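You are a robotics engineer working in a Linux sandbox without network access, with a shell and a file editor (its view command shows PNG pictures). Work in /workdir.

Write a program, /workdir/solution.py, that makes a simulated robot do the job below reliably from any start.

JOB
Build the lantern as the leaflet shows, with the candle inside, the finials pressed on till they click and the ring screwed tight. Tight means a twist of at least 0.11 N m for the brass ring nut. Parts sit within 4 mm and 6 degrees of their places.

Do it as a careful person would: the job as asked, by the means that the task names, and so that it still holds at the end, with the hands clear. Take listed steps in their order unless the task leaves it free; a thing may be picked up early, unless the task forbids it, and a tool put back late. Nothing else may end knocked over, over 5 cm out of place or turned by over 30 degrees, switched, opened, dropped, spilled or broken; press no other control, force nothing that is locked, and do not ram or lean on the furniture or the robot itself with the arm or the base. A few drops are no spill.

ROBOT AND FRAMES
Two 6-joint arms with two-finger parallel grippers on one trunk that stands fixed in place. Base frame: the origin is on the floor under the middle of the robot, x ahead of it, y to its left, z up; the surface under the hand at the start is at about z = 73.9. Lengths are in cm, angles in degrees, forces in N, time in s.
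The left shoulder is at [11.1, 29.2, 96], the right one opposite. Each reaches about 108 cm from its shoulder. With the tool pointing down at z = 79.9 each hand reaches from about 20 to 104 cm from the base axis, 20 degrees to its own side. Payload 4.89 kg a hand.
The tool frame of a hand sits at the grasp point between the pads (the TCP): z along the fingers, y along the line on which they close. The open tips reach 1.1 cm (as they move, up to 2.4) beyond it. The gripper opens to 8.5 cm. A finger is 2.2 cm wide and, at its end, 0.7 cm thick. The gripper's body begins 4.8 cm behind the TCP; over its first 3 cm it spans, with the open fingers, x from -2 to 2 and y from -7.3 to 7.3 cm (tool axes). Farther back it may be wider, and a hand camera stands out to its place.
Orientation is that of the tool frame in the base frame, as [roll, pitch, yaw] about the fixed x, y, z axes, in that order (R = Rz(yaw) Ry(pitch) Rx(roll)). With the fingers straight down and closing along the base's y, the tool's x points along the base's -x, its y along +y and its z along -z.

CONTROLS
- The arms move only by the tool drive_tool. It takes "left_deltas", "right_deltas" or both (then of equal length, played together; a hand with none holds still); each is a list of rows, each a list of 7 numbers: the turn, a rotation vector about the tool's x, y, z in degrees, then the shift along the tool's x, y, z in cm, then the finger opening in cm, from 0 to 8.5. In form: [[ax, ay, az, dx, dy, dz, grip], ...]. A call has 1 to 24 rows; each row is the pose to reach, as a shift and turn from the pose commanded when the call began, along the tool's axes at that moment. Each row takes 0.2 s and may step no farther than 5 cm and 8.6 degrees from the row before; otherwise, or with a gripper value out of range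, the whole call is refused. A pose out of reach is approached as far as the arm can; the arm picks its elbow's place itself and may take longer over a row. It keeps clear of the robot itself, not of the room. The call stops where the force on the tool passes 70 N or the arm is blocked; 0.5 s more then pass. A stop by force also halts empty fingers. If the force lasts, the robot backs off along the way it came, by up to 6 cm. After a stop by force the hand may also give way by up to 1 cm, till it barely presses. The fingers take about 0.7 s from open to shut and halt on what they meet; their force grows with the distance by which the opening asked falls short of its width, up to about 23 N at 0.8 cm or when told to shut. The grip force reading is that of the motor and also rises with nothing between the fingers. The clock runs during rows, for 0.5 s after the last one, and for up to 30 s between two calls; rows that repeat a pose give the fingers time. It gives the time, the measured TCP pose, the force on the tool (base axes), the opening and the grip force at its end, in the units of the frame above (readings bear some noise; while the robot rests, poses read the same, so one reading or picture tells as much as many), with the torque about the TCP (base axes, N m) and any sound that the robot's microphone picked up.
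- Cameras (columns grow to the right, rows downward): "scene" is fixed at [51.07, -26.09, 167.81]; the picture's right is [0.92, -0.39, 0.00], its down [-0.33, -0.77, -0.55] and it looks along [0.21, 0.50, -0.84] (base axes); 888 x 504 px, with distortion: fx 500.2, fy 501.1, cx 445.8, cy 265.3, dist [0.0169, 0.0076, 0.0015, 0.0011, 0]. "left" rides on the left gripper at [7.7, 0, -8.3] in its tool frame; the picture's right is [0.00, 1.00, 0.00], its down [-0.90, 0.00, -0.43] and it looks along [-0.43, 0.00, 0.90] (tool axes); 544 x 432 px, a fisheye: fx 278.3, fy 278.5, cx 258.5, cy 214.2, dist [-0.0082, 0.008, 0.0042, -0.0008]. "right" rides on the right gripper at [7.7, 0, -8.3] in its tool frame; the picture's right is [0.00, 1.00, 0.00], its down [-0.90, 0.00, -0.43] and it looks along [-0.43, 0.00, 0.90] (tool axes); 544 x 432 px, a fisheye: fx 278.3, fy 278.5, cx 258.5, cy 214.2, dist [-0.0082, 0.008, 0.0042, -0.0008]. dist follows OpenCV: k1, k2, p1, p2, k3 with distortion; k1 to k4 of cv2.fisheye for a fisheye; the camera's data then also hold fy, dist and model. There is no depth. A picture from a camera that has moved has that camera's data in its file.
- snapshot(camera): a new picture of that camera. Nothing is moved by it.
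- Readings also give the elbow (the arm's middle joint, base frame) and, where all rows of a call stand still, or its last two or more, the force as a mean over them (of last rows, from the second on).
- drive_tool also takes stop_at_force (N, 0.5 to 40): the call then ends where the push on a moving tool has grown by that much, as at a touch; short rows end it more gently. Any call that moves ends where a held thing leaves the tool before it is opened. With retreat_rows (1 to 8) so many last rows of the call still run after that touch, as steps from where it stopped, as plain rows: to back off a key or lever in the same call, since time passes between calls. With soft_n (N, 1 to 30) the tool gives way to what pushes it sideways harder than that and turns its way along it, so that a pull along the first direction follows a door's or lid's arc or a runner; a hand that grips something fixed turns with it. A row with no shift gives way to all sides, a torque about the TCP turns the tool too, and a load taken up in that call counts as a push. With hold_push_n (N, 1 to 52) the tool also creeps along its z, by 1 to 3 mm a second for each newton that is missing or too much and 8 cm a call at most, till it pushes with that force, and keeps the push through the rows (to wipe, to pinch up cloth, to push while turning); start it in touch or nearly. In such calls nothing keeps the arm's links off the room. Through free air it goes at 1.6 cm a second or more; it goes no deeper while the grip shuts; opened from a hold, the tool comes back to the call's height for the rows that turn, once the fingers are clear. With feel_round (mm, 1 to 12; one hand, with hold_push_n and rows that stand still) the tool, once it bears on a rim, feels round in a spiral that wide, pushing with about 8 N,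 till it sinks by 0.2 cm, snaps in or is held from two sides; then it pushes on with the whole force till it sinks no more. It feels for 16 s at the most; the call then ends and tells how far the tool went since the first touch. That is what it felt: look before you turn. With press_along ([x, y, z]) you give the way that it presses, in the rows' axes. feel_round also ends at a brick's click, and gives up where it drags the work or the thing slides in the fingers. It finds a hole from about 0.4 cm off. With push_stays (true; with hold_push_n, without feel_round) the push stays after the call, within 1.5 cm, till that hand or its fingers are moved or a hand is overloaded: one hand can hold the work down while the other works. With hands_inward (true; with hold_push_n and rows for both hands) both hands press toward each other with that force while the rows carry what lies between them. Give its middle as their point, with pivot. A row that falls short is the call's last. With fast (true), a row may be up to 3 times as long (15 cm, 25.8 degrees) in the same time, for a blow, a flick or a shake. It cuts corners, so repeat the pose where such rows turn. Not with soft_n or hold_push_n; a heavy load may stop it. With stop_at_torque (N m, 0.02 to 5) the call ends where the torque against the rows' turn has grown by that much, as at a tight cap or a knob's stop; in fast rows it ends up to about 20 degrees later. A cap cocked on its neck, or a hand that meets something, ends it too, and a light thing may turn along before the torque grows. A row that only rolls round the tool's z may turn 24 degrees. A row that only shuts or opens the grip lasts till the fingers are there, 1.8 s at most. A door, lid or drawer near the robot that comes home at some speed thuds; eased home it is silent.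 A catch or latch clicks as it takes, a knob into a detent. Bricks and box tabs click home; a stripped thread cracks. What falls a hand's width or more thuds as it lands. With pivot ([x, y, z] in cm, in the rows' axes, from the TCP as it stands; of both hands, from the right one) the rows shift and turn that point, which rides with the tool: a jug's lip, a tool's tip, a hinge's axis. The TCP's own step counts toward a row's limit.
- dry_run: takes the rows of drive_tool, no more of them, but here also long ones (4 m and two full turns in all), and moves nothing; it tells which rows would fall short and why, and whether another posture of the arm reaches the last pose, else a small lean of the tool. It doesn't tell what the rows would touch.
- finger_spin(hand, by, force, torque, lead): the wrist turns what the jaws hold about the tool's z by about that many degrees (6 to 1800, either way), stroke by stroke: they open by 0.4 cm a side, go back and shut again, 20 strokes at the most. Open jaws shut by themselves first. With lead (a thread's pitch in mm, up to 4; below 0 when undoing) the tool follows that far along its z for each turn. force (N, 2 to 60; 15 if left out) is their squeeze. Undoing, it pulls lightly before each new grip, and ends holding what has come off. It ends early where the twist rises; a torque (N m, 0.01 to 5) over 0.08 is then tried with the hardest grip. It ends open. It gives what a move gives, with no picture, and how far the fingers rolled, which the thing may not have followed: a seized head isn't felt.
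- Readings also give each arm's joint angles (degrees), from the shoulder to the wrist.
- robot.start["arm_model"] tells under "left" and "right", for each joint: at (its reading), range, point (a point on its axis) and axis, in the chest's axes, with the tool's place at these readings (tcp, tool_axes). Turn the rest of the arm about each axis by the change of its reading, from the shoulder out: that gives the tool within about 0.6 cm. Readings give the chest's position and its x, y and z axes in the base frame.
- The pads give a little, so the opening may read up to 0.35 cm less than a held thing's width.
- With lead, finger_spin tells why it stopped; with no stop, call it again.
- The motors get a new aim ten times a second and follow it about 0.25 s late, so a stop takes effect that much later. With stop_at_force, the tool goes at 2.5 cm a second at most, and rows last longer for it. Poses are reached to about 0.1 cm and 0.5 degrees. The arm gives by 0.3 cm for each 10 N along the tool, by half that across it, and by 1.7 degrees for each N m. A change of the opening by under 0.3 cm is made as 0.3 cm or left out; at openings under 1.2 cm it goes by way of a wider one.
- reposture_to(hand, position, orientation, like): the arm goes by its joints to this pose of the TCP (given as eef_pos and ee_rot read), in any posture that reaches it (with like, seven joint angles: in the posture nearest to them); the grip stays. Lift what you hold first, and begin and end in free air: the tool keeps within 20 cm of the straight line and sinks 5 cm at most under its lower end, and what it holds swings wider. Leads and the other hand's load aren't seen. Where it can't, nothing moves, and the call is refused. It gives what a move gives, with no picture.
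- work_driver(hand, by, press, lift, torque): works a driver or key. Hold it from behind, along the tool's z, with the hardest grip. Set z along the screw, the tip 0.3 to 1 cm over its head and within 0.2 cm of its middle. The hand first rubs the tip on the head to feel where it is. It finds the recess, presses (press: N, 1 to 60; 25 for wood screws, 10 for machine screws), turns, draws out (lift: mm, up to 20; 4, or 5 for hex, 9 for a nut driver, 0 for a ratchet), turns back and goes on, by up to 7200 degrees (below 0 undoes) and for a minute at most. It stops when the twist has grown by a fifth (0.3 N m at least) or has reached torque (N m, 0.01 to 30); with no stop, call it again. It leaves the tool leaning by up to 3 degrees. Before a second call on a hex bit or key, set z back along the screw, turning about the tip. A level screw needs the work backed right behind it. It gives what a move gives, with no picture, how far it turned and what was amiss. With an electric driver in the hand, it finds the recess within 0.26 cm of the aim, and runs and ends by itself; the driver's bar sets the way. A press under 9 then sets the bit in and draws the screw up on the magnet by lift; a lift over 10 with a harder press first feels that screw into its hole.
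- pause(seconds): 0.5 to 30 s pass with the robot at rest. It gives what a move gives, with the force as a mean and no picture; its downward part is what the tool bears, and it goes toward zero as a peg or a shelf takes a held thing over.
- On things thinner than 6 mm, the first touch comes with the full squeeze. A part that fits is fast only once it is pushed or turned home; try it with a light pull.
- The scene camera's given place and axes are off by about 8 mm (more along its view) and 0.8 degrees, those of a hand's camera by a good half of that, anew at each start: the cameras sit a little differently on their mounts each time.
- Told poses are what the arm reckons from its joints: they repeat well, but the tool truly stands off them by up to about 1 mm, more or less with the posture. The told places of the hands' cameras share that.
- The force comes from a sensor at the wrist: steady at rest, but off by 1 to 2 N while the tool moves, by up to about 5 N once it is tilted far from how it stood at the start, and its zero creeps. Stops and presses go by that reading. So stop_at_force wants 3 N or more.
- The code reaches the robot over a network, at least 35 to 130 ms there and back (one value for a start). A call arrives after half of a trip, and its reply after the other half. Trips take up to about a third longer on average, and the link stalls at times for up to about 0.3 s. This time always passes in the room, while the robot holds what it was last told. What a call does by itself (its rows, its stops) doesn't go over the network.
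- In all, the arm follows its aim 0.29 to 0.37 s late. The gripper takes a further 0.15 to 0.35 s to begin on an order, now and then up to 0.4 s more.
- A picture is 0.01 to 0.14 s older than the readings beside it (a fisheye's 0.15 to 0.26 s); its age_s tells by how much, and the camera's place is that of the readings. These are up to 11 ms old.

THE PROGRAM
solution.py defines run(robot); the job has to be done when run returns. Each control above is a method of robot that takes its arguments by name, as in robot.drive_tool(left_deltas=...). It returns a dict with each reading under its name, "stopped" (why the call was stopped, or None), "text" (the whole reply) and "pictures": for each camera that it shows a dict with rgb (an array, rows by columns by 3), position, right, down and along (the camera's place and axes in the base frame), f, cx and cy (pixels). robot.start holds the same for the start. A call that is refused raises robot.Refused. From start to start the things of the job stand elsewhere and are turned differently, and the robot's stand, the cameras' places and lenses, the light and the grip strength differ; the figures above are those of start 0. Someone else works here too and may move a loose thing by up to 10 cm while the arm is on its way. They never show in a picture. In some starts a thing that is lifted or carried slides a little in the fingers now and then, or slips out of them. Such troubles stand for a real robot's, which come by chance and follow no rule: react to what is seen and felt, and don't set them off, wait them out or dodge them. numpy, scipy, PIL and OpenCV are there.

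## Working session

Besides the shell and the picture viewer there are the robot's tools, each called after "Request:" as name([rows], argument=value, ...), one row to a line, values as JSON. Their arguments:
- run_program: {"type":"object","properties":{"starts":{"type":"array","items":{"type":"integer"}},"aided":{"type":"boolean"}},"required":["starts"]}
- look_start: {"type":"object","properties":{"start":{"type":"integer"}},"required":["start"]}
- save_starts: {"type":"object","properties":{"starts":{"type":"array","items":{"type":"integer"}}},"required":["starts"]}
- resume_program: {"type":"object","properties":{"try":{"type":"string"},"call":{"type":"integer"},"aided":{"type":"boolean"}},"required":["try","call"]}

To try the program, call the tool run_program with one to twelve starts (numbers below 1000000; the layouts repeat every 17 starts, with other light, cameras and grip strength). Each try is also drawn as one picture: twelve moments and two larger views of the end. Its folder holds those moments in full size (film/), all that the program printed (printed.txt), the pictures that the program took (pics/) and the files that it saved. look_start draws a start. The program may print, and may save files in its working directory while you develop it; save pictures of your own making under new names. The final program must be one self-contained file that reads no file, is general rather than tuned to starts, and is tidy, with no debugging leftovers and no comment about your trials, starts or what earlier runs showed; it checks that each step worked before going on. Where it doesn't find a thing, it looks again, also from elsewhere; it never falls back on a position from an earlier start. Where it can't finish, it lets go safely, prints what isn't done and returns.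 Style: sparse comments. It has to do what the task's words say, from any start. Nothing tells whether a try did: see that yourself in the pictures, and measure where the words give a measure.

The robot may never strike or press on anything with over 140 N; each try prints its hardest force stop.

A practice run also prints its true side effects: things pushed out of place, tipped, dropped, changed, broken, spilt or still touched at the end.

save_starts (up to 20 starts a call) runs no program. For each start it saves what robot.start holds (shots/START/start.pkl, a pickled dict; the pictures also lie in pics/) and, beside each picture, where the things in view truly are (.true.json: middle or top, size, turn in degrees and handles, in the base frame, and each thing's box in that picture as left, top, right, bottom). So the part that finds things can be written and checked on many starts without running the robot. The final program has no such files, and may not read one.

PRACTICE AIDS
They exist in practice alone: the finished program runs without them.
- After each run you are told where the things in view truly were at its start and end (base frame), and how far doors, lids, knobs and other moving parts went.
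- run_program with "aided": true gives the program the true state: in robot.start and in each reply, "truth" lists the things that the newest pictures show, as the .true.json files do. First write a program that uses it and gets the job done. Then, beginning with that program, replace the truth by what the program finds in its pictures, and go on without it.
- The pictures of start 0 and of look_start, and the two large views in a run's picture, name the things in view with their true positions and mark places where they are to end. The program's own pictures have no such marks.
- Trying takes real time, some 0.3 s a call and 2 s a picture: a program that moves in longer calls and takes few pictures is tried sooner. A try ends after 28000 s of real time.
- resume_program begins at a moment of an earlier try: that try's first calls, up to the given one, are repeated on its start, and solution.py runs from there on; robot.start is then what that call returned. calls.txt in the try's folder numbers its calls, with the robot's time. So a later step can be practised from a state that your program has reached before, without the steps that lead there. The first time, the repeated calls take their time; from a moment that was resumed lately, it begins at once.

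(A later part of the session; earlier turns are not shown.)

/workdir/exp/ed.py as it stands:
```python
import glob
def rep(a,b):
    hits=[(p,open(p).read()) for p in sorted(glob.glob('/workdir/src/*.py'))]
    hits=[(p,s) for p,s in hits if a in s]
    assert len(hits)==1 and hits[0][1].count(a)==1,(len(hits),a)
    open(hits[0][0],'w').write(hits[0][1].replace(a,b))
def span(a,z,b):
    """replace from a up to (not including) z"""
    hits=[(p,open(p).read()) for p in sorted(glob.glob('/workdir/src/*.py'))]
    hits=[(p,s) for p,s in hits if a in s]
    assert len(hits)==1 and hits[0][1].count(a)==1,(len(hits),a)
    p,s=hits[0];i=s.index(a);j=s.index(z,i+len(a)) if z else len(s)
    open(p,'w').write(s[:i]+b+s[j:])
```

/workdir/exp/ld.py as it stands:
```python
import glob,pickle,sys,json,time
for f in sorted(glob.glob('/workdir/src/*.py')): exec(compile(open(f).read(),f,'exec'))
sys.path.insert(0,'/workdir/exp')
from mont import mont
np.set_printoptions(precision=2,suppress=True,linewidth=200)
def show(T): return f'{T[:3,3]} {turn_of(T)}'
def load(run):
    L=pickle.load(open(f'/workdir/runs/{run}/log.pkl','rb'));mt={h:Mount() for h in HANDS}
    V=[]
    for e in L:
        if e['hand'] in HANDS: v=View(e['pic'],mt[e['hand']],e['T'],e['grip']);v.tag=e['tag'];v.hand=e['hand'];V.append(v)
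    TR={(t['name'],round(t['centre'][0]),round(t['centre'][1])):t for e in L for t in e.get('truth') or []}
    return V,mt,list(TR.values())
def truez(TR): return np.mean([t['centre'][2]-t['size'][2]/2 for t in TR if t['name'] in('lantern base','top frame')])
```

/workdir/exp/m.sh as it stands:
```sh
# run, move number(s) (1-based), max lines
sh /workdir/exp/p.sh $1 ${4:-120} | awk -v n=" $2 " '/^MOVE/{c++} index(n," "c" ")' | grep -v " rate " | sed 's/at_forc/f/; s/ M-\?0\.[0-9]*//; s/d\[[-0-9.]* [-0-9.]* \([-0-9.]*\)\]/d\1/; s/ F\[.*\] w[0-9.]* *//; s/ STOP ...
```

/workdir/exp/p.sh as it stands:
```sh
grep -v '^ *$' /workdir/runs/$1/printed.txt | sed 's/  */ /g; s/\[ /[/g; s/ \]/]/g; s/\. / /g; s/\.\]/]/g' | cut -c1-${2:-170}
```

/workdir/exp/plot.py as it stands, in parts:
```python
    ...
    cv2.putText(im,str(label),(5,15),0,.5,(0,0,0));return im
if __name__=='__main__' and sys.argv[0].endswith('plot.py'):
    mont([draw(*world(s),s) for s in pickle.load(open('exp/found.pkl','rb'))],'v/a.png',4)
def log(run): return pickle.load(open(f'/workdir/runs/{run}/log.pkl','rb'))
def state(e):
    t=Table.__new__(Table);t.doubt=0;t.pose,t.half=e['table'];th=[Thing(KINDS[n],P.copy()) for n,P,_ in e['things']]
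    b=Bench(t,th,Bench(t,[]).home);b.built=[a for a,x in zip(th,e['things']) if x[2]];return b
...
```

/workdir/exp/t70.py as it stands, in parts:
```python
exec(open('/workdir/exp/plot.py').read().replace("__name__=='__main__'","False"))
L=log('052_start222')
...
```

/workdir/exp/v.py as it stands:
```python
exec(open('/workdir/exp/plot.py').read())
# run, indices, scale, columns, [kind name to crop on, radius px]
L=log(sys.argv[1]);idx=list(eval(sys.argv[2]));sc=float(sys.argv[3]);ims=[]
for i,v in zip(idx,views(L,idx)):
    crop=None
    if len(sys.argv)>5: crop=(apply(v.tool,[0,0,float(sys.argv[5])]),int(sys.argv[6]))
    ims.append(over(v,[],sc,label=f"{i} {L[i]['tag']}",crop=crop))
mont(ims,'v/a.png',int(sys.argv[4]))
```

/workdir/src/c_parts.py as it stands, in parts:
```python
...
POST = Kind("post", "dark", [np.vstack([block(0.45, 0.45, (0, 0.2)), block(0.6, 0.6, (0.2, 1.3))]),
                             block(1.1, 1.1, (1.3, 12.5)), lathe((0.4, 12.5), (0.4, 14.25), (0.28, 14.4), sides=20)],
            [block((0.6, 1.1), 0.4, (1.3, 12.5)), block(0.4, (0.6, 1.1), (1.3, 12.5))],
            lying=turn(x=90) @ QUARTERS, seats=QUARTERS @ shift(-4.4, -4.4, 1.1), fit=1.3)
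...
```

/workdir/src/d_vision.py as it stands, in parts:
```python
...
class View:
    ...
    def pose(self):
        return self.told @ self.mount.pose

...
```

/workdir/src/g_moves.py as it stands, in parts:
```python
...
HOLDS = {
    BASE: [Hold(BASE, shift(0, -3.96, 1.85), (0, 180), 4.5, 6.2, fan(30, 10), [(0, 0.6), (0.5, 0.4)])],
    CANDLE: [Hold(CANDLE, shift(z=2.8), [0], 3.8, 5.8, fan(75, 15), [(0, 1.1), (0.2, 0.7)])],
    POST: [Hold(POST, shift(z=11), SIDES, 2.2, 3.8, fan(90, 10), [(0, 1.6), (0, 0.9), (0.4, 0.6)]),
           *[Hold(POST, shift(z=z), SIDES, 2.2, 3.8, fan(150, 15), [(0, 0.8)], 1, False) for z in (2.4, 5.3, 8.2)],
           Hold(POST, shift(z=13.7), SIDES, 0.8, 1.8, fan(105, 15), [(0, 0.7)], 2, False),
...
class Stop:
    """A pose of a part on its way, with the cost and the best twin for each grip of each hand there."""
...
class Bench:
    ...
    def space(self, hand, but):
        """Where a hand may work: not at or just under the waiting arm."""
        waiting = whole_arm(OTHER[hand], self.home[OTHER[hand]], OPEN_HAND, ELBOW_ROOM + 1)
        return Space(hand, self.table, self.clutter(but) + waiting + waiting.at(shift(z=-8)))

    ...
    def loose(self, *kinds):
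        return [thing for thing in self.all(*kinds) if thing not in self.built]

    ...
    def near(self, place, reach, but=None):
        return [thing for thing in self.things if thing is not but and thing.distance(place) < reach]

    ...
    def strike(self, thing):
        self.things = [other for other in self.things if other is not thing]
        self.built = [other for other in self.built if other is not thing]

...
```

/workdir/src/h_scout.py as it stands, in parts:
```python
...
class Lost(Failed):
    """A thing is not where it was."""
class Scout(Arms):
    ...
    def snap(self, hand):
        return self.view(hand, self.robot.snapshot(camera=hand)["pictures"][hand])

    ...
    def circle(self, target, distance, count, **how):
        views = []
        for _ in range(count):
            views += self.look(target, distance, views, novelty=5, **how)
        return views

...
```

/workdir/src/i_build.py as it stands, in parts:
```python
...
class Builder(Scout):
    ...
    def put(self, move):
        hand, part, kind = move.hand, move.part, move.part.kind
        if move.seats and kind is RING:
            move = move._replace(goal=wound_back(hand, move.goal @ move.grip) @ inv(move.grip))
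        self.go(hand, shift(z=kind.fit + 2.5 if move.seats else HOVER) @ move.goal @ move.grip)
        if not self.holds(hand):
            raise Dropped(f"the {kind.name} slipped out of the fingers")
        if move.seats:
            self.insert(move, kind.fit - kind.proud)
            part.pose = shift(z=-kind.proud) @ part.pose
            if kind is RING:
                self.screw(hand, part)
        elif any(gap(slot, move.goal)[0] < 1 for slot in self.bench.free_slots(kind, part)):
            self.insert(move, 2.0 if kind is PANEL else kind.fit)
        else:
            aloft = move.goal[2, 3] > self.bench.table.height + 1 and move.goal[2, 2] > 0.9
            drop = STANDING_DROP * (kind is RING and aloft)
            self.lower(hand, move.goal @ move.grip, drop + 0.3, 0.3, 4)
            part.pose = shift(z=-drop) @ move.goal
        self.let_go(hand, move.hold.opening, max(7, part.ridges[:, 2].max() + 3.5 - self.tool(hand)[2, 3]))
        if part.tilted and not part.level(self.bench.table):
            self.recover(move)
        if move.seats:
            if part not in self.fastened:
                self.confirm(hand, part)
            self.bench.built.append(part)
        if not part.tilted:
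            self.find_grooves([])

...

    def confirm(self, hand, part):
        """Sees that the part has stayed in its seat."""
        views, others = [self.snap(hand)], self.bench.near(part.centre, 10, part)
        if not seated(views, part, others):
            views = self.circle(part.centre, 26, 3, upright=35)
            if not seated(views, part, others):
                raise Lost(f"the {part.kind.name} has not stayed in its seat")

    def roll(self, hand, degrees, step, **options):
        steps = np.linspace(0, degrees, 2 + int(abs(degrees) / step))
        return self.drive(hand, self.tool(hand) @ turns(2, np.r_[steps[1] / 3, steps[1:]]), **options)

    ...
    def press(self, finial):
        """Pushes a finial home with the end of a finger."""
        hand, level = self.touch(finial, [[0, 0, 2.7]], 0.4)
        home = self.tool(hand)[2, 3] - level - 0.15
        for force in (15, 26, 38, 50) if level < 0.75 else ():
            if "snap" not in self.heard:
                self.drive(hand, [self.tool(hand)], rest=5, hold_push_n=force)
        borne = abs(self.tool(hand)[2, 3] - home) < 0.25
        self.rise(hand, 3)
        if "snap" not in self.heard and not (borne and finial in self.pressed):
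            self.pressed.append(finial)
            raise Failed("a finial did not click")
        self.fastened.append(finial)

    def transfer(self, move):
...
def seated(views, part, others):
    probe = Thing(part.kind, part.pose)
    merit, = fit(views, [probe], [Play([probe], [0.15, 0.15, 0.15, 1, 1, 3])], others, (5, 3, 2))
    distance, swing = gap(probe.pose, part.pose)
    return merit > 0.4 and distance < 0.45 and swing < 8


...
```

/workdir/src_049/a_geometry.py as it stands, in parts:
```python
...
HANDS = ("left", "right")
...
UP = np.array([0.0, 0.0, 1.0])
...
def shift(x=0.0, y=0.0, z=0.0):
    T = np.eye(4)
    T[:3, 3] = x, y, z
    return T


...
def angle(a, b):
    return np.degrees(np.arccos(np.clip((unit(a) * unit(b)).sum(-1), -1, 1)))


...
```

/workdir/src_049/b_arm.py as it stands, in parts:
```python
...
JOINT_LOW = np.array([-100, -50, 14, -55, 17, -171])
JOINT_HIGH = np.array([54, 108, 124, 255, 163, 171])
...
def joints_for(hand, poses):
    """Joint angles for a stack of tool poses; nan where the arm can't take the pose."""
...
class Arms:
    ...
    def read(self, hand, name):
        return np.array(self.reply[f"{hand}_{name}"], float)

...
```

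```bash
cd /workdir && sh exp/m.sh 053_start233 "17" 50 | cut -c1-170; sh exp/m.sh 053_start235 "16" 20 | cut -c1-170;  sh exp/m.sh 053_start230 "4" 24 | cut -c1-170
```

```text
MOVE t766.8 c334 finial left cost 9.4 lean 33/80 [72 42 75]->[70 -14 89] 
 #78 place [-0.03 0.09 0] 0.4 [0.37]
 SLID 0.18 x0.04 w-0.4
 #79 grip [0.1 0.02 0.19][-0.7 -0.6 -0.3] [0.82]  L [0.04 -0.01 0.01] 0.1 0.84 0.83 f4! d0.95 z90.80
 grip [-0.19 -0 0.22][0.2 -1 -1.7] [0.89] 1.42 felt [0.19 0.01 -0.19]
 #80 seated True [0.86] [0.03 -0 0.15] 0.1
 #81 lantern [-0.07 -0.03 0.04] 0.1 0.92 0.94 f5 d-0 z93.22 push_n15 d-1.65 z91.57 push_n26 d-0.59 z90.98 push_n38 d-0.02 z90.96 push_n50 d-0.01 z90.95
Setback: a finial did not click. d-0.01 z104.07thud
 ident roof [70.8 10.3 77] 1.0 0.95
 ident ring nut [70.5 32.5 74.7] -0.2 0.77
SEARCHED 859.3 90 missing []
 #90 lantern [0.02 0.01 0.01] 0.1 0.92 0.73 f5 d-0.04 z93.19 push_n15 d-1.37 z91.82 push_n26 d-0.01 z91.81 push_n38 d0 z91.81 push_n50 d0 z91.81
Setback: a finial did not click.
 ident roof [70.8 10.3 77] 1.0 0.95
 ident ring nut [70.5 32.5 74.7] -0.2 0.77
SEARCHED 937.6 104 missing []
 #104 lantern [0.05 -0.01 0] 0.2 0.95 0.83 f5 d0.01 z93.24 push_n15 d-1.43 z91.81 push_n26 d-0.02 z91.79 push_n38 d0.02 z91.81 push_n50 d-0.01 z91.80
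Setback: a finial did not click.
 ident roof [70.8 10.3 77] 1.0 0.95
 ident ring nut [70.5 32.5 74.7] -0.2 0.78
SEARCHED 991.2 113 missing []
 #113 lantern [0.04 0.01 0.01] 0.0 0.91 0.73 f5 d0.01 z93.25 push_n15 d-1.46 z91.79 push_n26 d0 z91.79 push_n38 d-0.01 z91.78 push_n50 d0 z91.78
Setback: a finial did not click.
 ident roof [70.8 10.3 77] 1.0 0.95
 ident ring nut [70.5 32.5 74.7] -0.2 0.78
SEARCHED 1047.8 122 missing []
 #122 lantern [0.05 -0.04 0] 0.1 0.92 0.74 f5 d-0.04 z93.20 push_n15 d-1.4 z91.80 push_n26 d-0.01 z91.79 push_n38 d0 z91.79 push_n50 d0 z91.79
Setback: a finial did not click.
 ident roof [70.8 10.3 77] 1.0 0.95
 ident ring nut [70.5 32.5 74.7] -0.2 0.78
SEARCHED 1104.7 131 missing []
 #131 lantern [0.1 0 0.01] 0.2 0.9 0.72 f5 d0.02 z93.28 push_n15 d-1.48 z91.80 push_n26 d-0.01 z91.79 push_n38 d0 z91.79 push_n50 d0.01 z91.80
Setback: a finial did not click.
FINISHED ['1 x finial to place'] 1126.6
Not done: 1 x finial to place, 1 x roof to place, 1 x ring nut to place, a finial to fasten.
END cpu 125
MOVE t626.0 c297 finial right cost 8.0 lean 41/72 [71 -13 74]->[67 3 89] 
 #66 place [-0.2 0.14 -0] 3.6 [0.17]
 SLID 0.21 x0.01 w-0.3
 #67 grip [-0.27 0.04 0.78][-2 -3 3.3] [0.81]  L [0.02 -0.07 0] 0.3 0.82 0.83 f4! d0.42 z90.69thud
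 grip [0.26 0.03 -0.32][-1 0.6 1.8] [0.93] 1.65 felt [-0.24 0.05 0.32]
 #68 seated False [0.09] [0.03 -0.16 0.03] 0.1
 seated False [0.1] [0.03 0.04 0.01] 0.0
Setback: the finial has not stayed in its seat.
SEARCHED 687.8 76 missing []
MOVE t200.2 c78 post left cost 4.5 lean 0/0 [92 16 81]->[81 -5 74] 
 #22 place [0.02 -0.07 0.03] 0.3 [0.77]
 SLID 2.56 x0.31 w0.0
 #23 grip [0.02 0.05 2.71][-0 0.1 0] [0.44]  L [-0.08 -0.08 0.01] 0.1 0.97 0.83 f4! d0.9 z89.92
 grip [0.78 -0.05 -0.19][0.2 -0.1 -0] [0.39] 14.31 felt [0.6 0.51 0.19] f4! d1.53 z89.86
 #24 grip [-0.7 0.03 -0.05][-0 0.1 0] [0.52] 14.31 L [-0 0.07 0.01] 0.1 0.97 0.85 f4! d1.62 z89.91
 #25 grip [-0.01 0.02 -0.01][0 0 0] [0.48] 14.31 L [0.01 -0.04 -0] 0.1 0.98 0.87 f4! d1.62 z89.90
 #26 grip [-0.01 -0.05 0.01][-0.1 -0 -0] [0.46] 14.31 L [-0.05 0.05 0.01] 0.0 0.97 0.79 f4! d1.62 z89.92
 #27 grip [0.04 0.03 0.01][0.1 -0 0] [0.48] 14.31 L [0.05 -0.02 -0.01] 0.1 0.98 0.83 f4! d1.61 z89.91
 #28 grip [-0.02 0.01 0.01][-0.1 0 0] [0.45] 14.31 L [0 -0.02 0] 0.1 0.96 0.82 f4! d1.6 z89.90
 #29 grip [0.02 -0.03 0.02][0 0 -0] [0.46] 14.31 L [-0.04 0.02 0.03] 0.1 0.95 0.83 f4! d1.54 z89.90
 #30 grip [-0.03 0.02 -0.04][0.1 -0 0] [0.5] 14.31 L [0.03 -0 -0] 0.1 0.94 0.81 f4! d1.55 z89.87
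 #31 grip [0 -0.01 -0][0 -0 -0] [0.46] 14.31 L [-0.01 -0.01 -0] 0.0 0.97 0.83 f4! d1.6 z89.92
 #32 grip [0.02 0.02 0.01][0 -0 0] [0.46] 14.31 L [0.02 -0.01 0.01] 0.0 0.95 0.81 f4! d1.56 z89.90
 #33 grip [0 0.02 0.01][0 -0 0] [0.47] 14.31 L [0.02 0.01 -0.02] 0.0 0.98 0.83 f4! d1.57 z89.90
 #34 grip [-0.02 -0.01 -0.03][-0.1 0.1 0] [0.48] 14.31 L [-0.03 0.01 -0] 0.0 0.98 0.86 f4! d1.58 z89.88
 #35 grip [-0.01 0.02 0.01][0.1 -0 -0] [0.5] 14.31 L [0.02 -0.02 0.01] 0.0 0.96 0.83 f4! d1.58 z89.90
 #36 grip [0.01 -0.01 -0][-0 -0 0] [0.45] 14.31 L [0 0.02 -0] 0.0 0.98 0.85 f4! d1.57 z89.88
 #37 grip [0.02 -0.03 0.02][-0.1 0 -0] [0.43] 14.31 L [-0.04 -0.01 -0] 0.0 0.98 0.83 f4! d1.56 z89.88
 #38 grip [-0.03 0.01 -0.01][0.2 -0.1 -0] [0.46] 14.31 L [0.02 0.01 0.01] 0.0 0.96 0.81 f4! d1.56 z89.88
 #39 grip [-0 0 0][0 0 -0] [0.47] 14.31 L [0.01 0 -0.01] 0.0 0.98 0.84 f4! d1.61 z89.91
 #40 grip [-0 0.01 -0][0.1 -0.1 0] [0.47] 14.31 L [-0 -0.01 0] 0.0 0.94 0.81 f4! d1.56 z89.87
 #41 grip [0.05 -0 0.06][-0 -0.1 -0] [0.49] 14.31 L [0.01 -0.02 -0.01] 0.1 0.96 0.84 f4! d1.53 z89.88
 #42 grip [-0.02 -0.06 0.01][-0.2 0.2 -0] [0.5] 14.31 L [-0.05 0.04 0.01] 0.0 0.97 0.85 f4! d1.5 z89.87
```

```bash
cd /workdir && grep -n -A16 "def feel_grip" src_049/i_build.py; grep -n -A28 "def insert" src_049/i_build.py; python exp/v.py 053_start233 "79,80,81" 1.0 3
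```

```text
84:    def feel_grip(self, view, hand, seat):
85-        """A picture leaves open how far off a held finial is; setting its rim on the pin tells."""
86-        move = self.load[hand]
87-        sight, target = unit(move.part.centre - view.eye), seat @ move.grip @ shift(y=0.65)
88-        self.line(hand, shift(z=1.0) @ target, 1.0, rest=1)
89-        early = self.lower(hand, target, 0.7, 0.22, 4)
90-        if early > -0.6:
91-            slide = -early * np.r_[sight[:2] * sight[2] / (sight[2] ** 2 + 0.2), 1]
92-            self.load[hand] = move._replace(grip=move.grip @ shift(*-slide @ target[:3, :3]))
93-
94-    def holds(self, hand):
95-        return hand in self.load and self.width(hand) > 0.3
96-
97-    def rise(self, hand, height):
98-        """Goes straight up, gently at first, as far as the arm reaches."""
99-        poses = np.array([shift(z=z) @ self.tool(hand) for z in height * np.linspace(0, 1, 3 + int(height))[1:] ** 1.5])
100-        if len(poses := poses[np.isfinite(joints_for(hand, poses)[:, 0])]):
168:    def insert(self, move, entry):
169-        """Lowers the held part into a seat, trying around it where the part catches."""
170-        hand, kind = move.hand, move.part.kind
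171-        seat, (overshoot, lead_in) = Thing(kind, move.goal), (0.1, 0.12) if kind is FINIAL else (0.3, 0.45)
172-        for offset in PECKS_ACROSS if kind is PANEL and not move.seats else PECKS:
173-            view = self.snap(hand)
174-            self.check_grip(view, hand)
175-            self.check_seat(view, seat)
176-            if kind is FINIAL:
177-                self.feel_grip(view, hand, shift(z=entry) @ seat.pose)
178-            aim, grip = seat.pose @ shift(*offset), self.load[hand].grip
179-            threading = kind is PANEL and move.seats
180-            self.line(hand, aim @ shift(z=entry + 0.9 + threading) @ grip, 1.0, rest=1)
181-            if threading and not self.thread(hand, aim @ shift(z=entry)):
182-                self.rise(hand, 2.5)
183-                continue
184-            short = self.lower(hand, aim @ grip, overshoot, 0.5 if threading else 0.22, 4)
185-            for force in (7, 10):
186-                if 0.2 < short < entry - lead_in:
187-                    short = self.lower(hand, aim @ grip, overshoot, 0.5, force)
188-            if short < np.clip(entry - 0.45, 0.25, 0.9):
189-                move.part.pose = aim
190-                return
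191-            self.rise(hand, max(entry + 1.5 - short, 1))
192-        raise Failed(f"the {kind.name} does not go in")
193-
194-    def thread(self, hand, mouth):
195-        """Starts the held panel in its grooves, leaning it the way that suits the arm; tells whether it went freely."""
196-        ways = [mouth @ T @ THREADING @ T @ self.load[hand].grip for T in HALVES]
```

View /workdir/v/a.png

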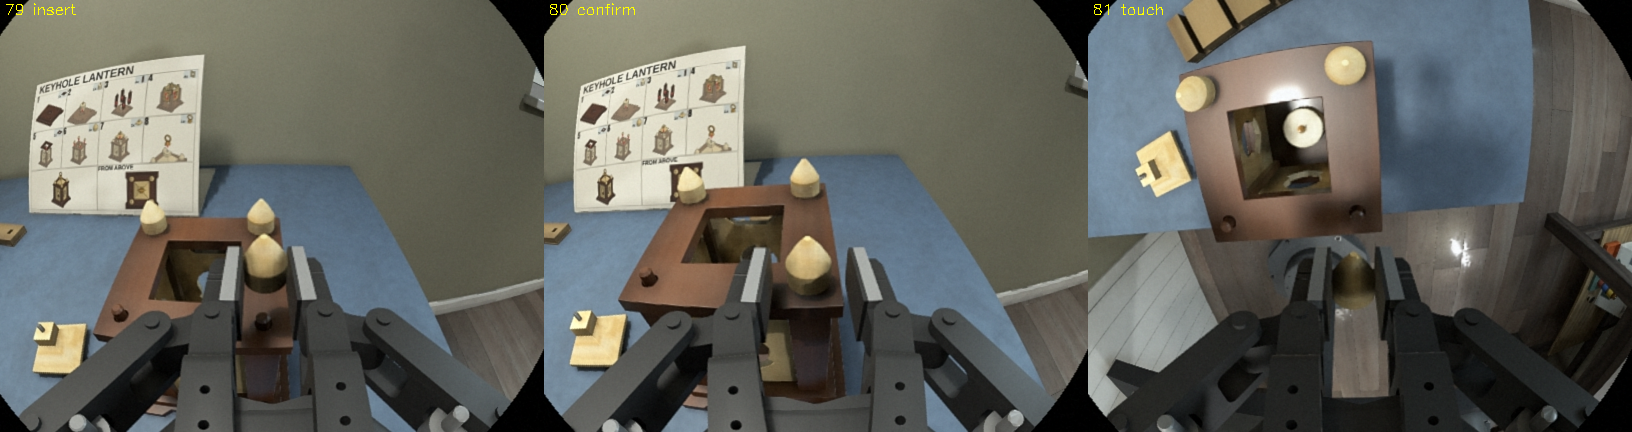

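```bash
cd /workdir && cat > exp/t71.py <<'E'
exec(open('/workdir/exp/plot.py').read().replace("__name__=='__main__'","False"))
L=log('053_start233')
for i in (78,79,80,81):
    e=L[i];print(i,e['call'],e['hand'],np.round(e['T'][:3,3],2),np.round(joints_for(e['hand'],e['T']),1))
T=L[80]['T']
for z in range(0,9): print(z,np.round(joints_for('left',shift(z=z)@T),1))
print(JOINT_LOW,JOINT_HIGH)
E
python exp/t71.py; sed -n '340,352p' runs/053_start233/calls.txt | cut -c1-260; sed -n '1,/^class Arms/p' src/b_arm.py
```

```text
78 337 left [71.99 42.34 81.64] [ -23.5   37.1   94.6  120.4   58.5 -111.3]
79 345 left [ 68.21 -13.9   93.56] [  45.1   62.2   72.7  209.8  138.3 -168.2]
80 351 left [ 67.89 -13.93  90.16] [nan nan nan nan nan nan]
81 353 left [ 70.13 -13.32  96.51] [  31.7   54.2   36.1   90.2   90.1 -148.4]
0 [nan nan nan nan nan nan]
1 [nan nan nan nan nan nan]
2 [nan nan nan nan nan nan]
3 [nan nan nan nan nan nan]
4 [nan nan nan nan nan nan]
5 [nan nan nan nan nan nan]
6 [nan nan nan nan nan nan]
7 [nan nan nan nan nan nan]
8 [nan nan nan nan nan nan]
[-100  -50   14  -55   17 -171] [ 54 108 124 255 163 171]
340 781.4 s drive_tool
341 783.1 s drive_tool
342 785.4 s drive_tool
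343 789.1 s drive_tool
344 792.6 s drive_tool
345 792.7 s snapshot
346 795.1 s drive_tool
347 797.0 s drive_tool
348 798.8 s drive_tool
349 800.9 s drive_tool
350 802.4 s drive_tool
351 802.5 s snapshot
352 806.7 s drive_tool


# ---------------------------------------------------------------- the robot's build

MIRROR = {"left": np.diag([1.0, -1.0, 1.0, 1.0]), "right": np.eye(4)}
SHOULDER = np.array([6.0, -42.0, 96.0])
UPPER_ARM, FOREARM, WRIST, WRIST_OFFSET, HAND_LENGTH = 42.5, 39.2, 10.0, 13.4, 24.2
JOINT_LOW = np.array([-100, -50, 14, -55, 17, -171])
JOINT_HIGH = np.array([54, 108, 124, 255, 163, 171])
WIDE_OPEN = 8.5
LINKS = (Boxes.around([block(0, (13.8, 13.8), (8, UPPER_ARM))], 6.5),
         Boxes.around([block(0, (-0.5, 15.5), 0), block(0, (0.7, 0.7), (0, FOREARM))], (7.0, 5.5)),
         Boxes.around([block(1.3, (-3, 6), 1.3), block(1.3, (12.1, 14.7), 3.3)], 4.0))
HAND_BODY = (Boxes.around([block(1.3, 1.3, (-28, -11)), block((-5.6, -3), 1.7, (-12.2, -8.3)),
                           block((3, 7.5), 0.6, (-12.6, -9.8))], (3.7, 0.5, 0.5))
             + Boxes.around([block(1.35, 1.35, 1.35)], 0.6).at(shift(8.07, 0, -10.03) @ turn(y=-25.5)))


def joints_for(hand, poses):
    """Joint angles for a stack of tool poses; nan where the arm can't take the pose."""
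    T = MIRROR[hand] @ poses @ MIRROR[hand]
    wrist = T[..., :3, 3] - HAND_LENGTH * T[..., :3, 2] - SHOULDER
    with np.errstate(invalid="ignore"):
        out = np.sqrt(norm(wrist[..., :2]) ** 2 - WRIST_OFFSET ** 2)
        pan = np.arctan2(wrist[..., 1], wrist[..., 0]) - np.arctan2(WRIST_OFFSET, out)
        M = turns(2, -np.degrees(pan)) @ T @ DOWN
        pitch, sway = np.arctan2(M[..., 0, 2], M[..., 2, 2]), np.arcsin(M[..., 1, 2])
        out, high = out - WRIST * np.cos(pitch), wrist[..., 2] + WRIST * np.sin(pitch)
        elbow = np.arccos((out ** 2 + high ** 2 - UPPER_ARM ** 2 - FOREARM ** 2) / (2 * UPPER_ARM * FOREARM))
    lift = np.arctan2(out, high) - np.arctan2(FOREARM * np.sin(elbow), UPPER_ARM + FOREARM * np.cos(elbow))
    q = np.degrees(np.stack([pan, lift, elbow, lift + elbow - pitch, np.pi / 2 + sway,
                             -np.arctan2(M[..., 1, 0], M[..., 1, 1])], axis=-1))
    return np.where(((q >= JOINT_LOW) & (q <= JOINT_HIGH)).all(-1, keepdims=True), q, np.nan)


def link_frames(hand, q):
    """Upper arm, forearm, wrist (as of a right arm, mirrored for the left) and tool."""
    upper = shift(*SHOULDER) @ turns(2, q[..., 0]) @ turns(1, q[..., 1])
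    fore = upper @ shift(z=UPPER_ARM) @ turns(1, q[..., 2])
    wrist = fore @ shift(z=FOREARM) @ turns(1, 90 - q[..., 3])
    tool = (wrist @ (shift(0, WRIST_OFFSET, WRIST) @ turn(y=-90)) @ turns(0, 90 - q[..., 4]) @ turns(2, -q[..., 5])
            @ (DOWN @ shift(z=HAND_LENGTH) @ MIRROR[hand]))
    return [MIRROR[hand] @ frame for frame in (upper, fore, wrist, tool)]


def tool_at(hand, q):
    return link_frames(hand, q)[3]


def fingertip(opening):
    """How far the fingers reach beyond the TCP."""
    return np.interp(opening, (2.5, 3.8, 5.0, 7.0, 8.5), (2.4, 2.3, 2.13, 1.68, 1.1))


@functools.cache
def fingers(width, opening):
    """The room that the fingers take between two openings."""
    solids = [block(2.0, 3.8, (-9.3, -4.8))]
    for half, thick, back, front in ((1.1, 0.7, 0.6, 0.0), (1.1, 1.3, 3.9, 0.6), (1.4, 3.1, 5.3, 3.8)):
        swept = np.vstack([block(half, (w / 2, w / 2 + thick), (fingertip(w) - back, fingertip(w) - front))
                           for w in (width, opening)])
        solids += [swept, swept * [1, -1, 1]]
    links = [block(2.0, (w / 2 + 0.2, w / 2 + 3.3), (-5.0, fingertip(w) - 4.3)) for w in (width, opening)]
    knuckle = np.vstack([block(2.0, (1.0, 6.7 + opening / 10), (-9.3, -5.0))] + links)
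    return Shape(solids + [knuckle, knuckle * [1, -1, 1]])


def arm_boxes(hand, q):
    """The arm down to the hand's body, and the room between that body and its own forearm."""
    upper, fore, wrist, body = (boxes.at(frame) for boxes, frame in zip(LINKS + (HAND_BODY,), link_frames(hand, q)))
    room = np.min([separation(body.poses[:, k], body.halves[k], fore.poses[:, 1], fore.halves[1]) - body.pads[k]
                   for k in (0, 3)], axis=0)
    return upper + fore + wrist + body, room - fore.pads[1]


def whole_arm(hand, q, carried, pad):
    boxes = arm_boxes(hand, q[None])[0] + carried.at(tool_at(hand, q[None]))
    return Boxes(boxes.poses[0], boxes.halves, boxes.pads + pad)


class Dropped(Failed):
    """The held part left the fingers."""


class Arms:
```

```bash
cd /workdir && python - <<'E'
import pickle,glob
s=pickle.load(open(sorted(glob.glob('shots/*/start.pkl'))[0],'rb'))
m=s['arm_model']['left']
print(m.keys() if isinstance(m,dict) else m)
for k,v in m.items(): print(k,v)
E
grep -n "joints_for(" src/*.py | cut -c1-170; cat >> exp/t71.py <<'E'
JOINT_LOW-=20;JOINT_HIGH+=20
for z in range(0,9): print(z,np.round(joints_for('left',shift(z=z)@T),1))
E
python exp/t71.py | tail -9
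```

```text
dict_keys(['at', 'range', 'point', 'axis', 'slides', 'tcp', 'tool_axes'])
at [-21.48, -14.89, 0.0, 118.02, 103.11, 90.0, -21.48]
range [[-170.0, 170.0], [-95.0, 112.0], [0.0, 0.0], [2.0, 164.0], [-66.0, 273.0], [-170.0, 170.0], [-175.0, 175.0]]
point [[6.0, 42.0, 0.0], [11.05, 29.16, 0.0], [11.05, 29.16, 0.0], [-3.9, 37.35, 41.07], [31.62, 51.33, 32.17], [36.27, 39.51, 32.16], [45.57, 43.17, 22.16]]
axis [[0.0, 0.0, -1.0], [-0.3662, 0.9305, 0.0], [0.0, 0.0, 0.0], [-0.3662, 0.9305, 0.0], [0.3662, -0.9305, 0.0], [0.9305, 0.3662, -0.0005], [0.0005, 0.0001, 1.0]]
slides [False, False, False, False, False, False, False]
tcp [45.56, 43.17, 7.96]
tool_axes [[-1.0, 0.0, 0.0005], [0.0, 1.0, -0.0001], [-0.0005, -0.0001, -1.0]]
src/b_arm.py:19:def joints_for(hand, poses):
src/f_plan.py:70:            tries = joints_for(self.hand, np.array([shift(*UP * height + inward * d) @ tool for d in range(0, 24, 2)]))
src/g_moves.py:83:                q = joints_for(space.hand, poses[live])
src/h_scout.py:64:        self.travel(hand, joints_for(hand, pose), rest=1)
src/h_scout.py:78:            q = joints_for(hand, poses)
src/i_build.py:108:        if len(poses := poses[np.isfinite(joints_for(hand, poses)[:, 0])]):
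src/i_build.py:140:            q = joints_for(hand, np.array([grasp, shift(z=HOVER) @ grasp]))
src/i_build.py:216:        way = min(ways, key=lambda poses: np.minimum(strain(joints_for(hand, poses)), 20).sum())
src/i_build.py:269:            q, above = joints_for(hand, poses), joints_for(hand, shift(z=3) @ poses)
src/i_build.py:415:    q = joints_for(hand, rolls)[:, 5]
0 [  45.5   66.6   70.7  214.1  139.2 -172.1]
1 [  45.5   65.6   71.1  213.4  139.2 -172.1]
2 [  45.5   64.5   71.5  212.8  139.2 -172.1]
3 [  45.5   63.5   71.8  212.1  139.2 -172.1]
4 [  45.5   62.5   72.1  211.4  139.2 -172.1]
5 [  45.5   61.5   72.4  210.7  139.2 -172.1]
6 [  45.5   60.6   72.6  209.9  139.2 -172.1]
7 [  45.5   59.6   72.8  209.2  139.2 -172.1]
8 [  45.5   58.7   73.   208.4  139.2 -172.1]
```

```bash
cd /workdir && python - <<'E'
exec(open('/workdir/exp/ed.py').read())
rep('''def joints_for(hand, poses):
    """Joint angles for a stack of tool poses; nan where the arm can't take the pose."""''','''def joints_for(hand, poses, leeway=0.0):
    """Joint angles for a stack of tool poses; nan where they pass the working ranges by more than the leeway."""''')
rep('''((q >= JOINT_LOW) & (q <= JOINT_HIGH))''','''((q >= JOINT_LOW - leeway) & (q <= JOINT_HIGH + leeway))''')
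rep('''joints_for(hand, poses)[:, 0])]):''','''joints_for(hand, poses, leeway=6)[:, 0])]):''')
span('''    def confirm(self, hand, part):''','''    def roll(''','''    def stays(self, hand, part):
        """Whether the part is seen in its seat, from where the hand is or else from around it."""
        others = self.bench.near(part.centre, 10, part)
        return (seated([self.snap(hand)], part, others)
                or seated(self.circle(part.centre, 26, 3, upright=35), part, others))

''')
rep('''            if part not in self.fastened:
                self.confirm(hand, part)
''','''            if part not in self.fastened and not self.stays(hand, part):
                raise Lost(f"the {kind.name} has not stayed in its seat")
''')
rep('''            self.pressed.append(finial)
            raise''','''            self.pressed.append(finial)
            if not self.stays(hand, finial):
                self.bench.strike(finial)
            raise''')
E
python exp/lint.py; grep -E "^(MOVE|Setback|SEARCHED)|thud|fallen|SLID" runs/053_start236/printed.txt | cut -c1-130 | sed -n '4,75p'
```

```text
2160 lines; 0 over 120; max 120
MOVE t182.4 c69 candle left cost 4.0 lean 0/0 [75.  2. 76.]->[ 73. -15.  74.] 
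  SLID 1.18 x-0.02 w2.1
MOVE t213.5 c85 post left cost 4.1 lean 10/10 [94. 39. 81.]->[ 79. -16.  74.] 
Setback: a part slipped out of the fingers.
  fallen post [101.   36.8  75.2] [ 0.94 -0.3  -0.17] 0.83 33
SEARCHED 291.7 38 missing []
MOVE t291.7 c124 post left cost 5.7 lean 10/10 [89. 23. 81.]->[ 79. -16.  74.] 
  SLID 2.18 x-0.32 w-0.6
MOVE t341.4 c150 post left cost 3.5 lean 0/0 [90. 28. 81.]->[73. -9. 74.] 
  SLID 2.11 x0.24 w-1.8
MOVE t429.7 c206 post left cost 4.4 lean 10/10 [92. 34. 81.]->[ 72. -21.  74.] 
  SLID 1.89 x0.08 w-1.2
Setback: no post is found that can be brought to its place.
  fallen post [101.   36.9  75.1] [ 0.94 -0.3  -0.16] 0.84 81
SEARCHED 576.2 86 missing []
Setback: no post is found that can be brought to its place.
  fallen post [101.   36.8  75.2] [ 0.94 -0.3  -0.17] 0.85 99
SEARCHED 661.2 104 missing []
Setback: no post is found that can be brought to its place.
  fallen post [101.   36.9  75.2] [ 0.94 -0.3  -0.17] 0.84 117
SEARCHED 744.9 121 missing []
Setback: no post is found that can be brought to its place.
  fallen post [101.   36.8  75.2] [ 0.94 -0.3  -0.17] 0.83 134
SEARCHED 829.6 138 missing []
Setback: no post is found that can be brought to its place.
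  fallen post [101.   36.8  75.2] [ 0.94 -0.3  -0.18] 0.83 151
SEARCHED 913.4 155 missing []
MOVE t913.4 c423 post left cost 36.6 lean 5/5 [101.  37.  75.]->[68. 32. 77.] relay
  fallen post [74.5 29.2 74.4] [ 0.92 -0.39  0.  ] 0.76 165
SEARCHED 1019.3 173 missing []
MOVE t1019.3 c469 post left cost 9.7 lean 20/70 [75. 29. 74.]->[89. 23. 74.] relay
Setback: the left arm fell short.
SEARCHED 1095.8 188 missing []
MOVE t1095.8 c511 post left cost 3.5 lean 0/0 [89. 23. 81.]->[ 67. -14.  74.] 
  SLID 2.22 x-0.20 w-0.6
Setback: a part slipped out of the fingers.
  fallen post [85.3  3.9 74.3] [-0.95 -0.31  0.  ] 0.88 198
  fallen post [85.3  3.9 74.3] [-0.95 -0.31  0.  ] 0.88 198
SEARCHED 1163.3 200 missing []
MOVE t1163.3 c544 post left cost 10.5 lean 30/60 [85.  4. 74.]->[92. 34. 74.] relay
Setback: the post rack is not where it was.
  fallen post [85.   3.9 74.4] [-0.95 -0.31 -0.  ] 0.83 211
SEARCHED 1242.0 213 missing []
MOVE t1242.0 c582 post left cost 11.6 lean 15/75 [85.  4. 74.]->[89. 23. 74.] relay
Setback: the left arm fell short.
SEARCHED 1320.2 228 missing []
MOVE t1320.2 c624 post left cost 3.5 lean 0/0 [89. 23. 81.]->[ 66. -14.  74.] 
  SLID 1.84 x-0.31 w0.7
MOVE t1356.7 c644 panel right cost 3.8 lean 0/0 [ 88. -13.  79.]->[ 76. -12.  76.] 
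  SLID 1.29 x0.18 w-1.5
MOVE t1412.9 c672 panel right cost 3.8 lean 0/0 [ 91. -27.  79.]->[ 76. -18.  75.] 
MOVE t1442.0 c686 panel right cost 3.8 lean 0/0 [ 90. -22.  79.]->[ 70. -11.  75.] 
  SLID 0.83 x0.20 w1.6
MOVE t1472.1 c701 panel right cost 3.5 lean 0/0 [ 89. -18.  79.]->[ 69. -18.  75.] 
MOVE t1502.0 c715 top frame right cost 4.6 lean 0/0 [ 81. -34.  74.]->[ 73. -15.  87.] 
  SLID 0.17 x-0.02 w0.3
MOVE t1529.8 c730 finial left cost 8.3 lean 41/72 [76. 12. 74.]->[ 79. -15.  88.] 
MOVE t1582.3 c755 finial left cost 8.4 lean 42/72 [70. 16. 74.]->[73. -9. 88.] 
Setback: a part slipped out of the fingers.
SEARCHED 1636.7 264 missing []
MOVE t1636.7 c784 finial left cost 8.1 lean 42/72 [67. 16. 74.]->[73. -9. 88.] 
  SLID 0.23 x0.09 w0.2
MOVE t1683.1 c808 finial right cost 11.3 lean 2/1 [87. -5. 74.]->[72. 12. 75.] relay
MOVE t1717.8 c820 finial right cost 7.5 lean 9/104 [71. 11. 74.]->[ 72. -21.  88.] 
MOVE t1772.5 c850 finial left cost 14.5 lean 24/24 [102.  33.  74.]->[72. 11. 75.] relay
MOVE t1802.7 c861 finial right cost 8.2 lean 41/72 [71. 11. 74.]->[ 67. -14.  88.] 
  SLID 0.12 x0.01 w-0.1
MOVE t1853.0 c887 roof right cost 3.9 lean 0/0 [ 74. -43.  76.]->[ 73. -15.  87.] 
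SEARCHED 1874.5 287 missing []
MOVE t1874.5 c899 roof right cost 3.9 lean 0/0 [ 75. -38.  76.]->[ 73. -15.  87.] 
  SLID 0.57 x0.12 w0.5
MOVE t1905.5 c915 ring nut left cost 13.8 lean 0/0 [85.  8. 74.]->[73. 13. 74.] relay
```

```bash
cd /workdir && sh exp/m.sh 053_start236 "8 9 11 12" 10 | cut -c1-190; cat > exp/t72.py <<'E'
exec(open('/workdir/exp/plot.py').read().replace("__name__=='__main__'","False"))
L=log('053_start236')
for i in (86,104,121,138,155):
    b=state(L[i]);
    if not b.loose(POST): print(i,'none');continue
    part=b.loose(POST)[0];print(i,np.round(part.pose[:3,:3][2],2),np.round(part.centre,1))
    spaces=[b.space(h,part) for h in HANDS]
    s0=Stop(spaces,POST,part.pose);ok=np.where(np.isfinite(s0.costs))[0]
    for k in ok[np.argsort(s0.costs[ok])][:6]:
        h,hold,g=s0.grips[k];T=part.pose@g;print('  ',h,HOLDS[POST].index(hold),round(s0.costs[k],1),round(angle(T[:3,2],-UP)),round(T[2,1],2))
E
python exp/t72.py; python exp/v.py 053_start236 "155,80,81" 1.0 3
```

```text
MOVE t913.4 c423 post left cost 36.6 lean 5/5 [101 37 75]->[68 32 77] relay
 #155 place [0.06 0.06 -0] 0.0 [0.83] f4! d0.19 z77.08
 ident post [74.5 29.2 74.3] 0.0 0.81
 ident post [74.5 29.2 74.3] 0.0 0.84
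 fallen post [74.5 29.2 74.4] [0.92 -0.39 0] 0.76 165
SEARCHED 1019.3 173 missing []
MOVE t1019.3 c469 post left cost 9.7 lean 20/70 [75 29 74]->[89 23 74] relay
 #173 place [0.03 -0.04 0] 0.4 [0.64]
 #174 grip [0.06 0.03 -0.09][-0.1 -0.4 0.4] [0.76]  L [0.01 -0.11 -0.01] 0.1 0.99 0.99 f4! d0.32 z85.01
Setback: the left arm fell short.
86 [-0.01 -0.99 -0.16] [101.   36.9  75.1]
104 [-0.   -0.99 -0.17] [101.   36.8  75.2]
121 [-0.01 -0.99 -0.17] [101.   36.9  75.2]
138 [-0.02 -0.99 -0.17] [101.   36.8  75.2]
155 [-0.04 -0.98 -0.18] [101.   36.8  75.2]
   left 2 32.2 5 0.04
   left 2 32.2 5 -0.04
```

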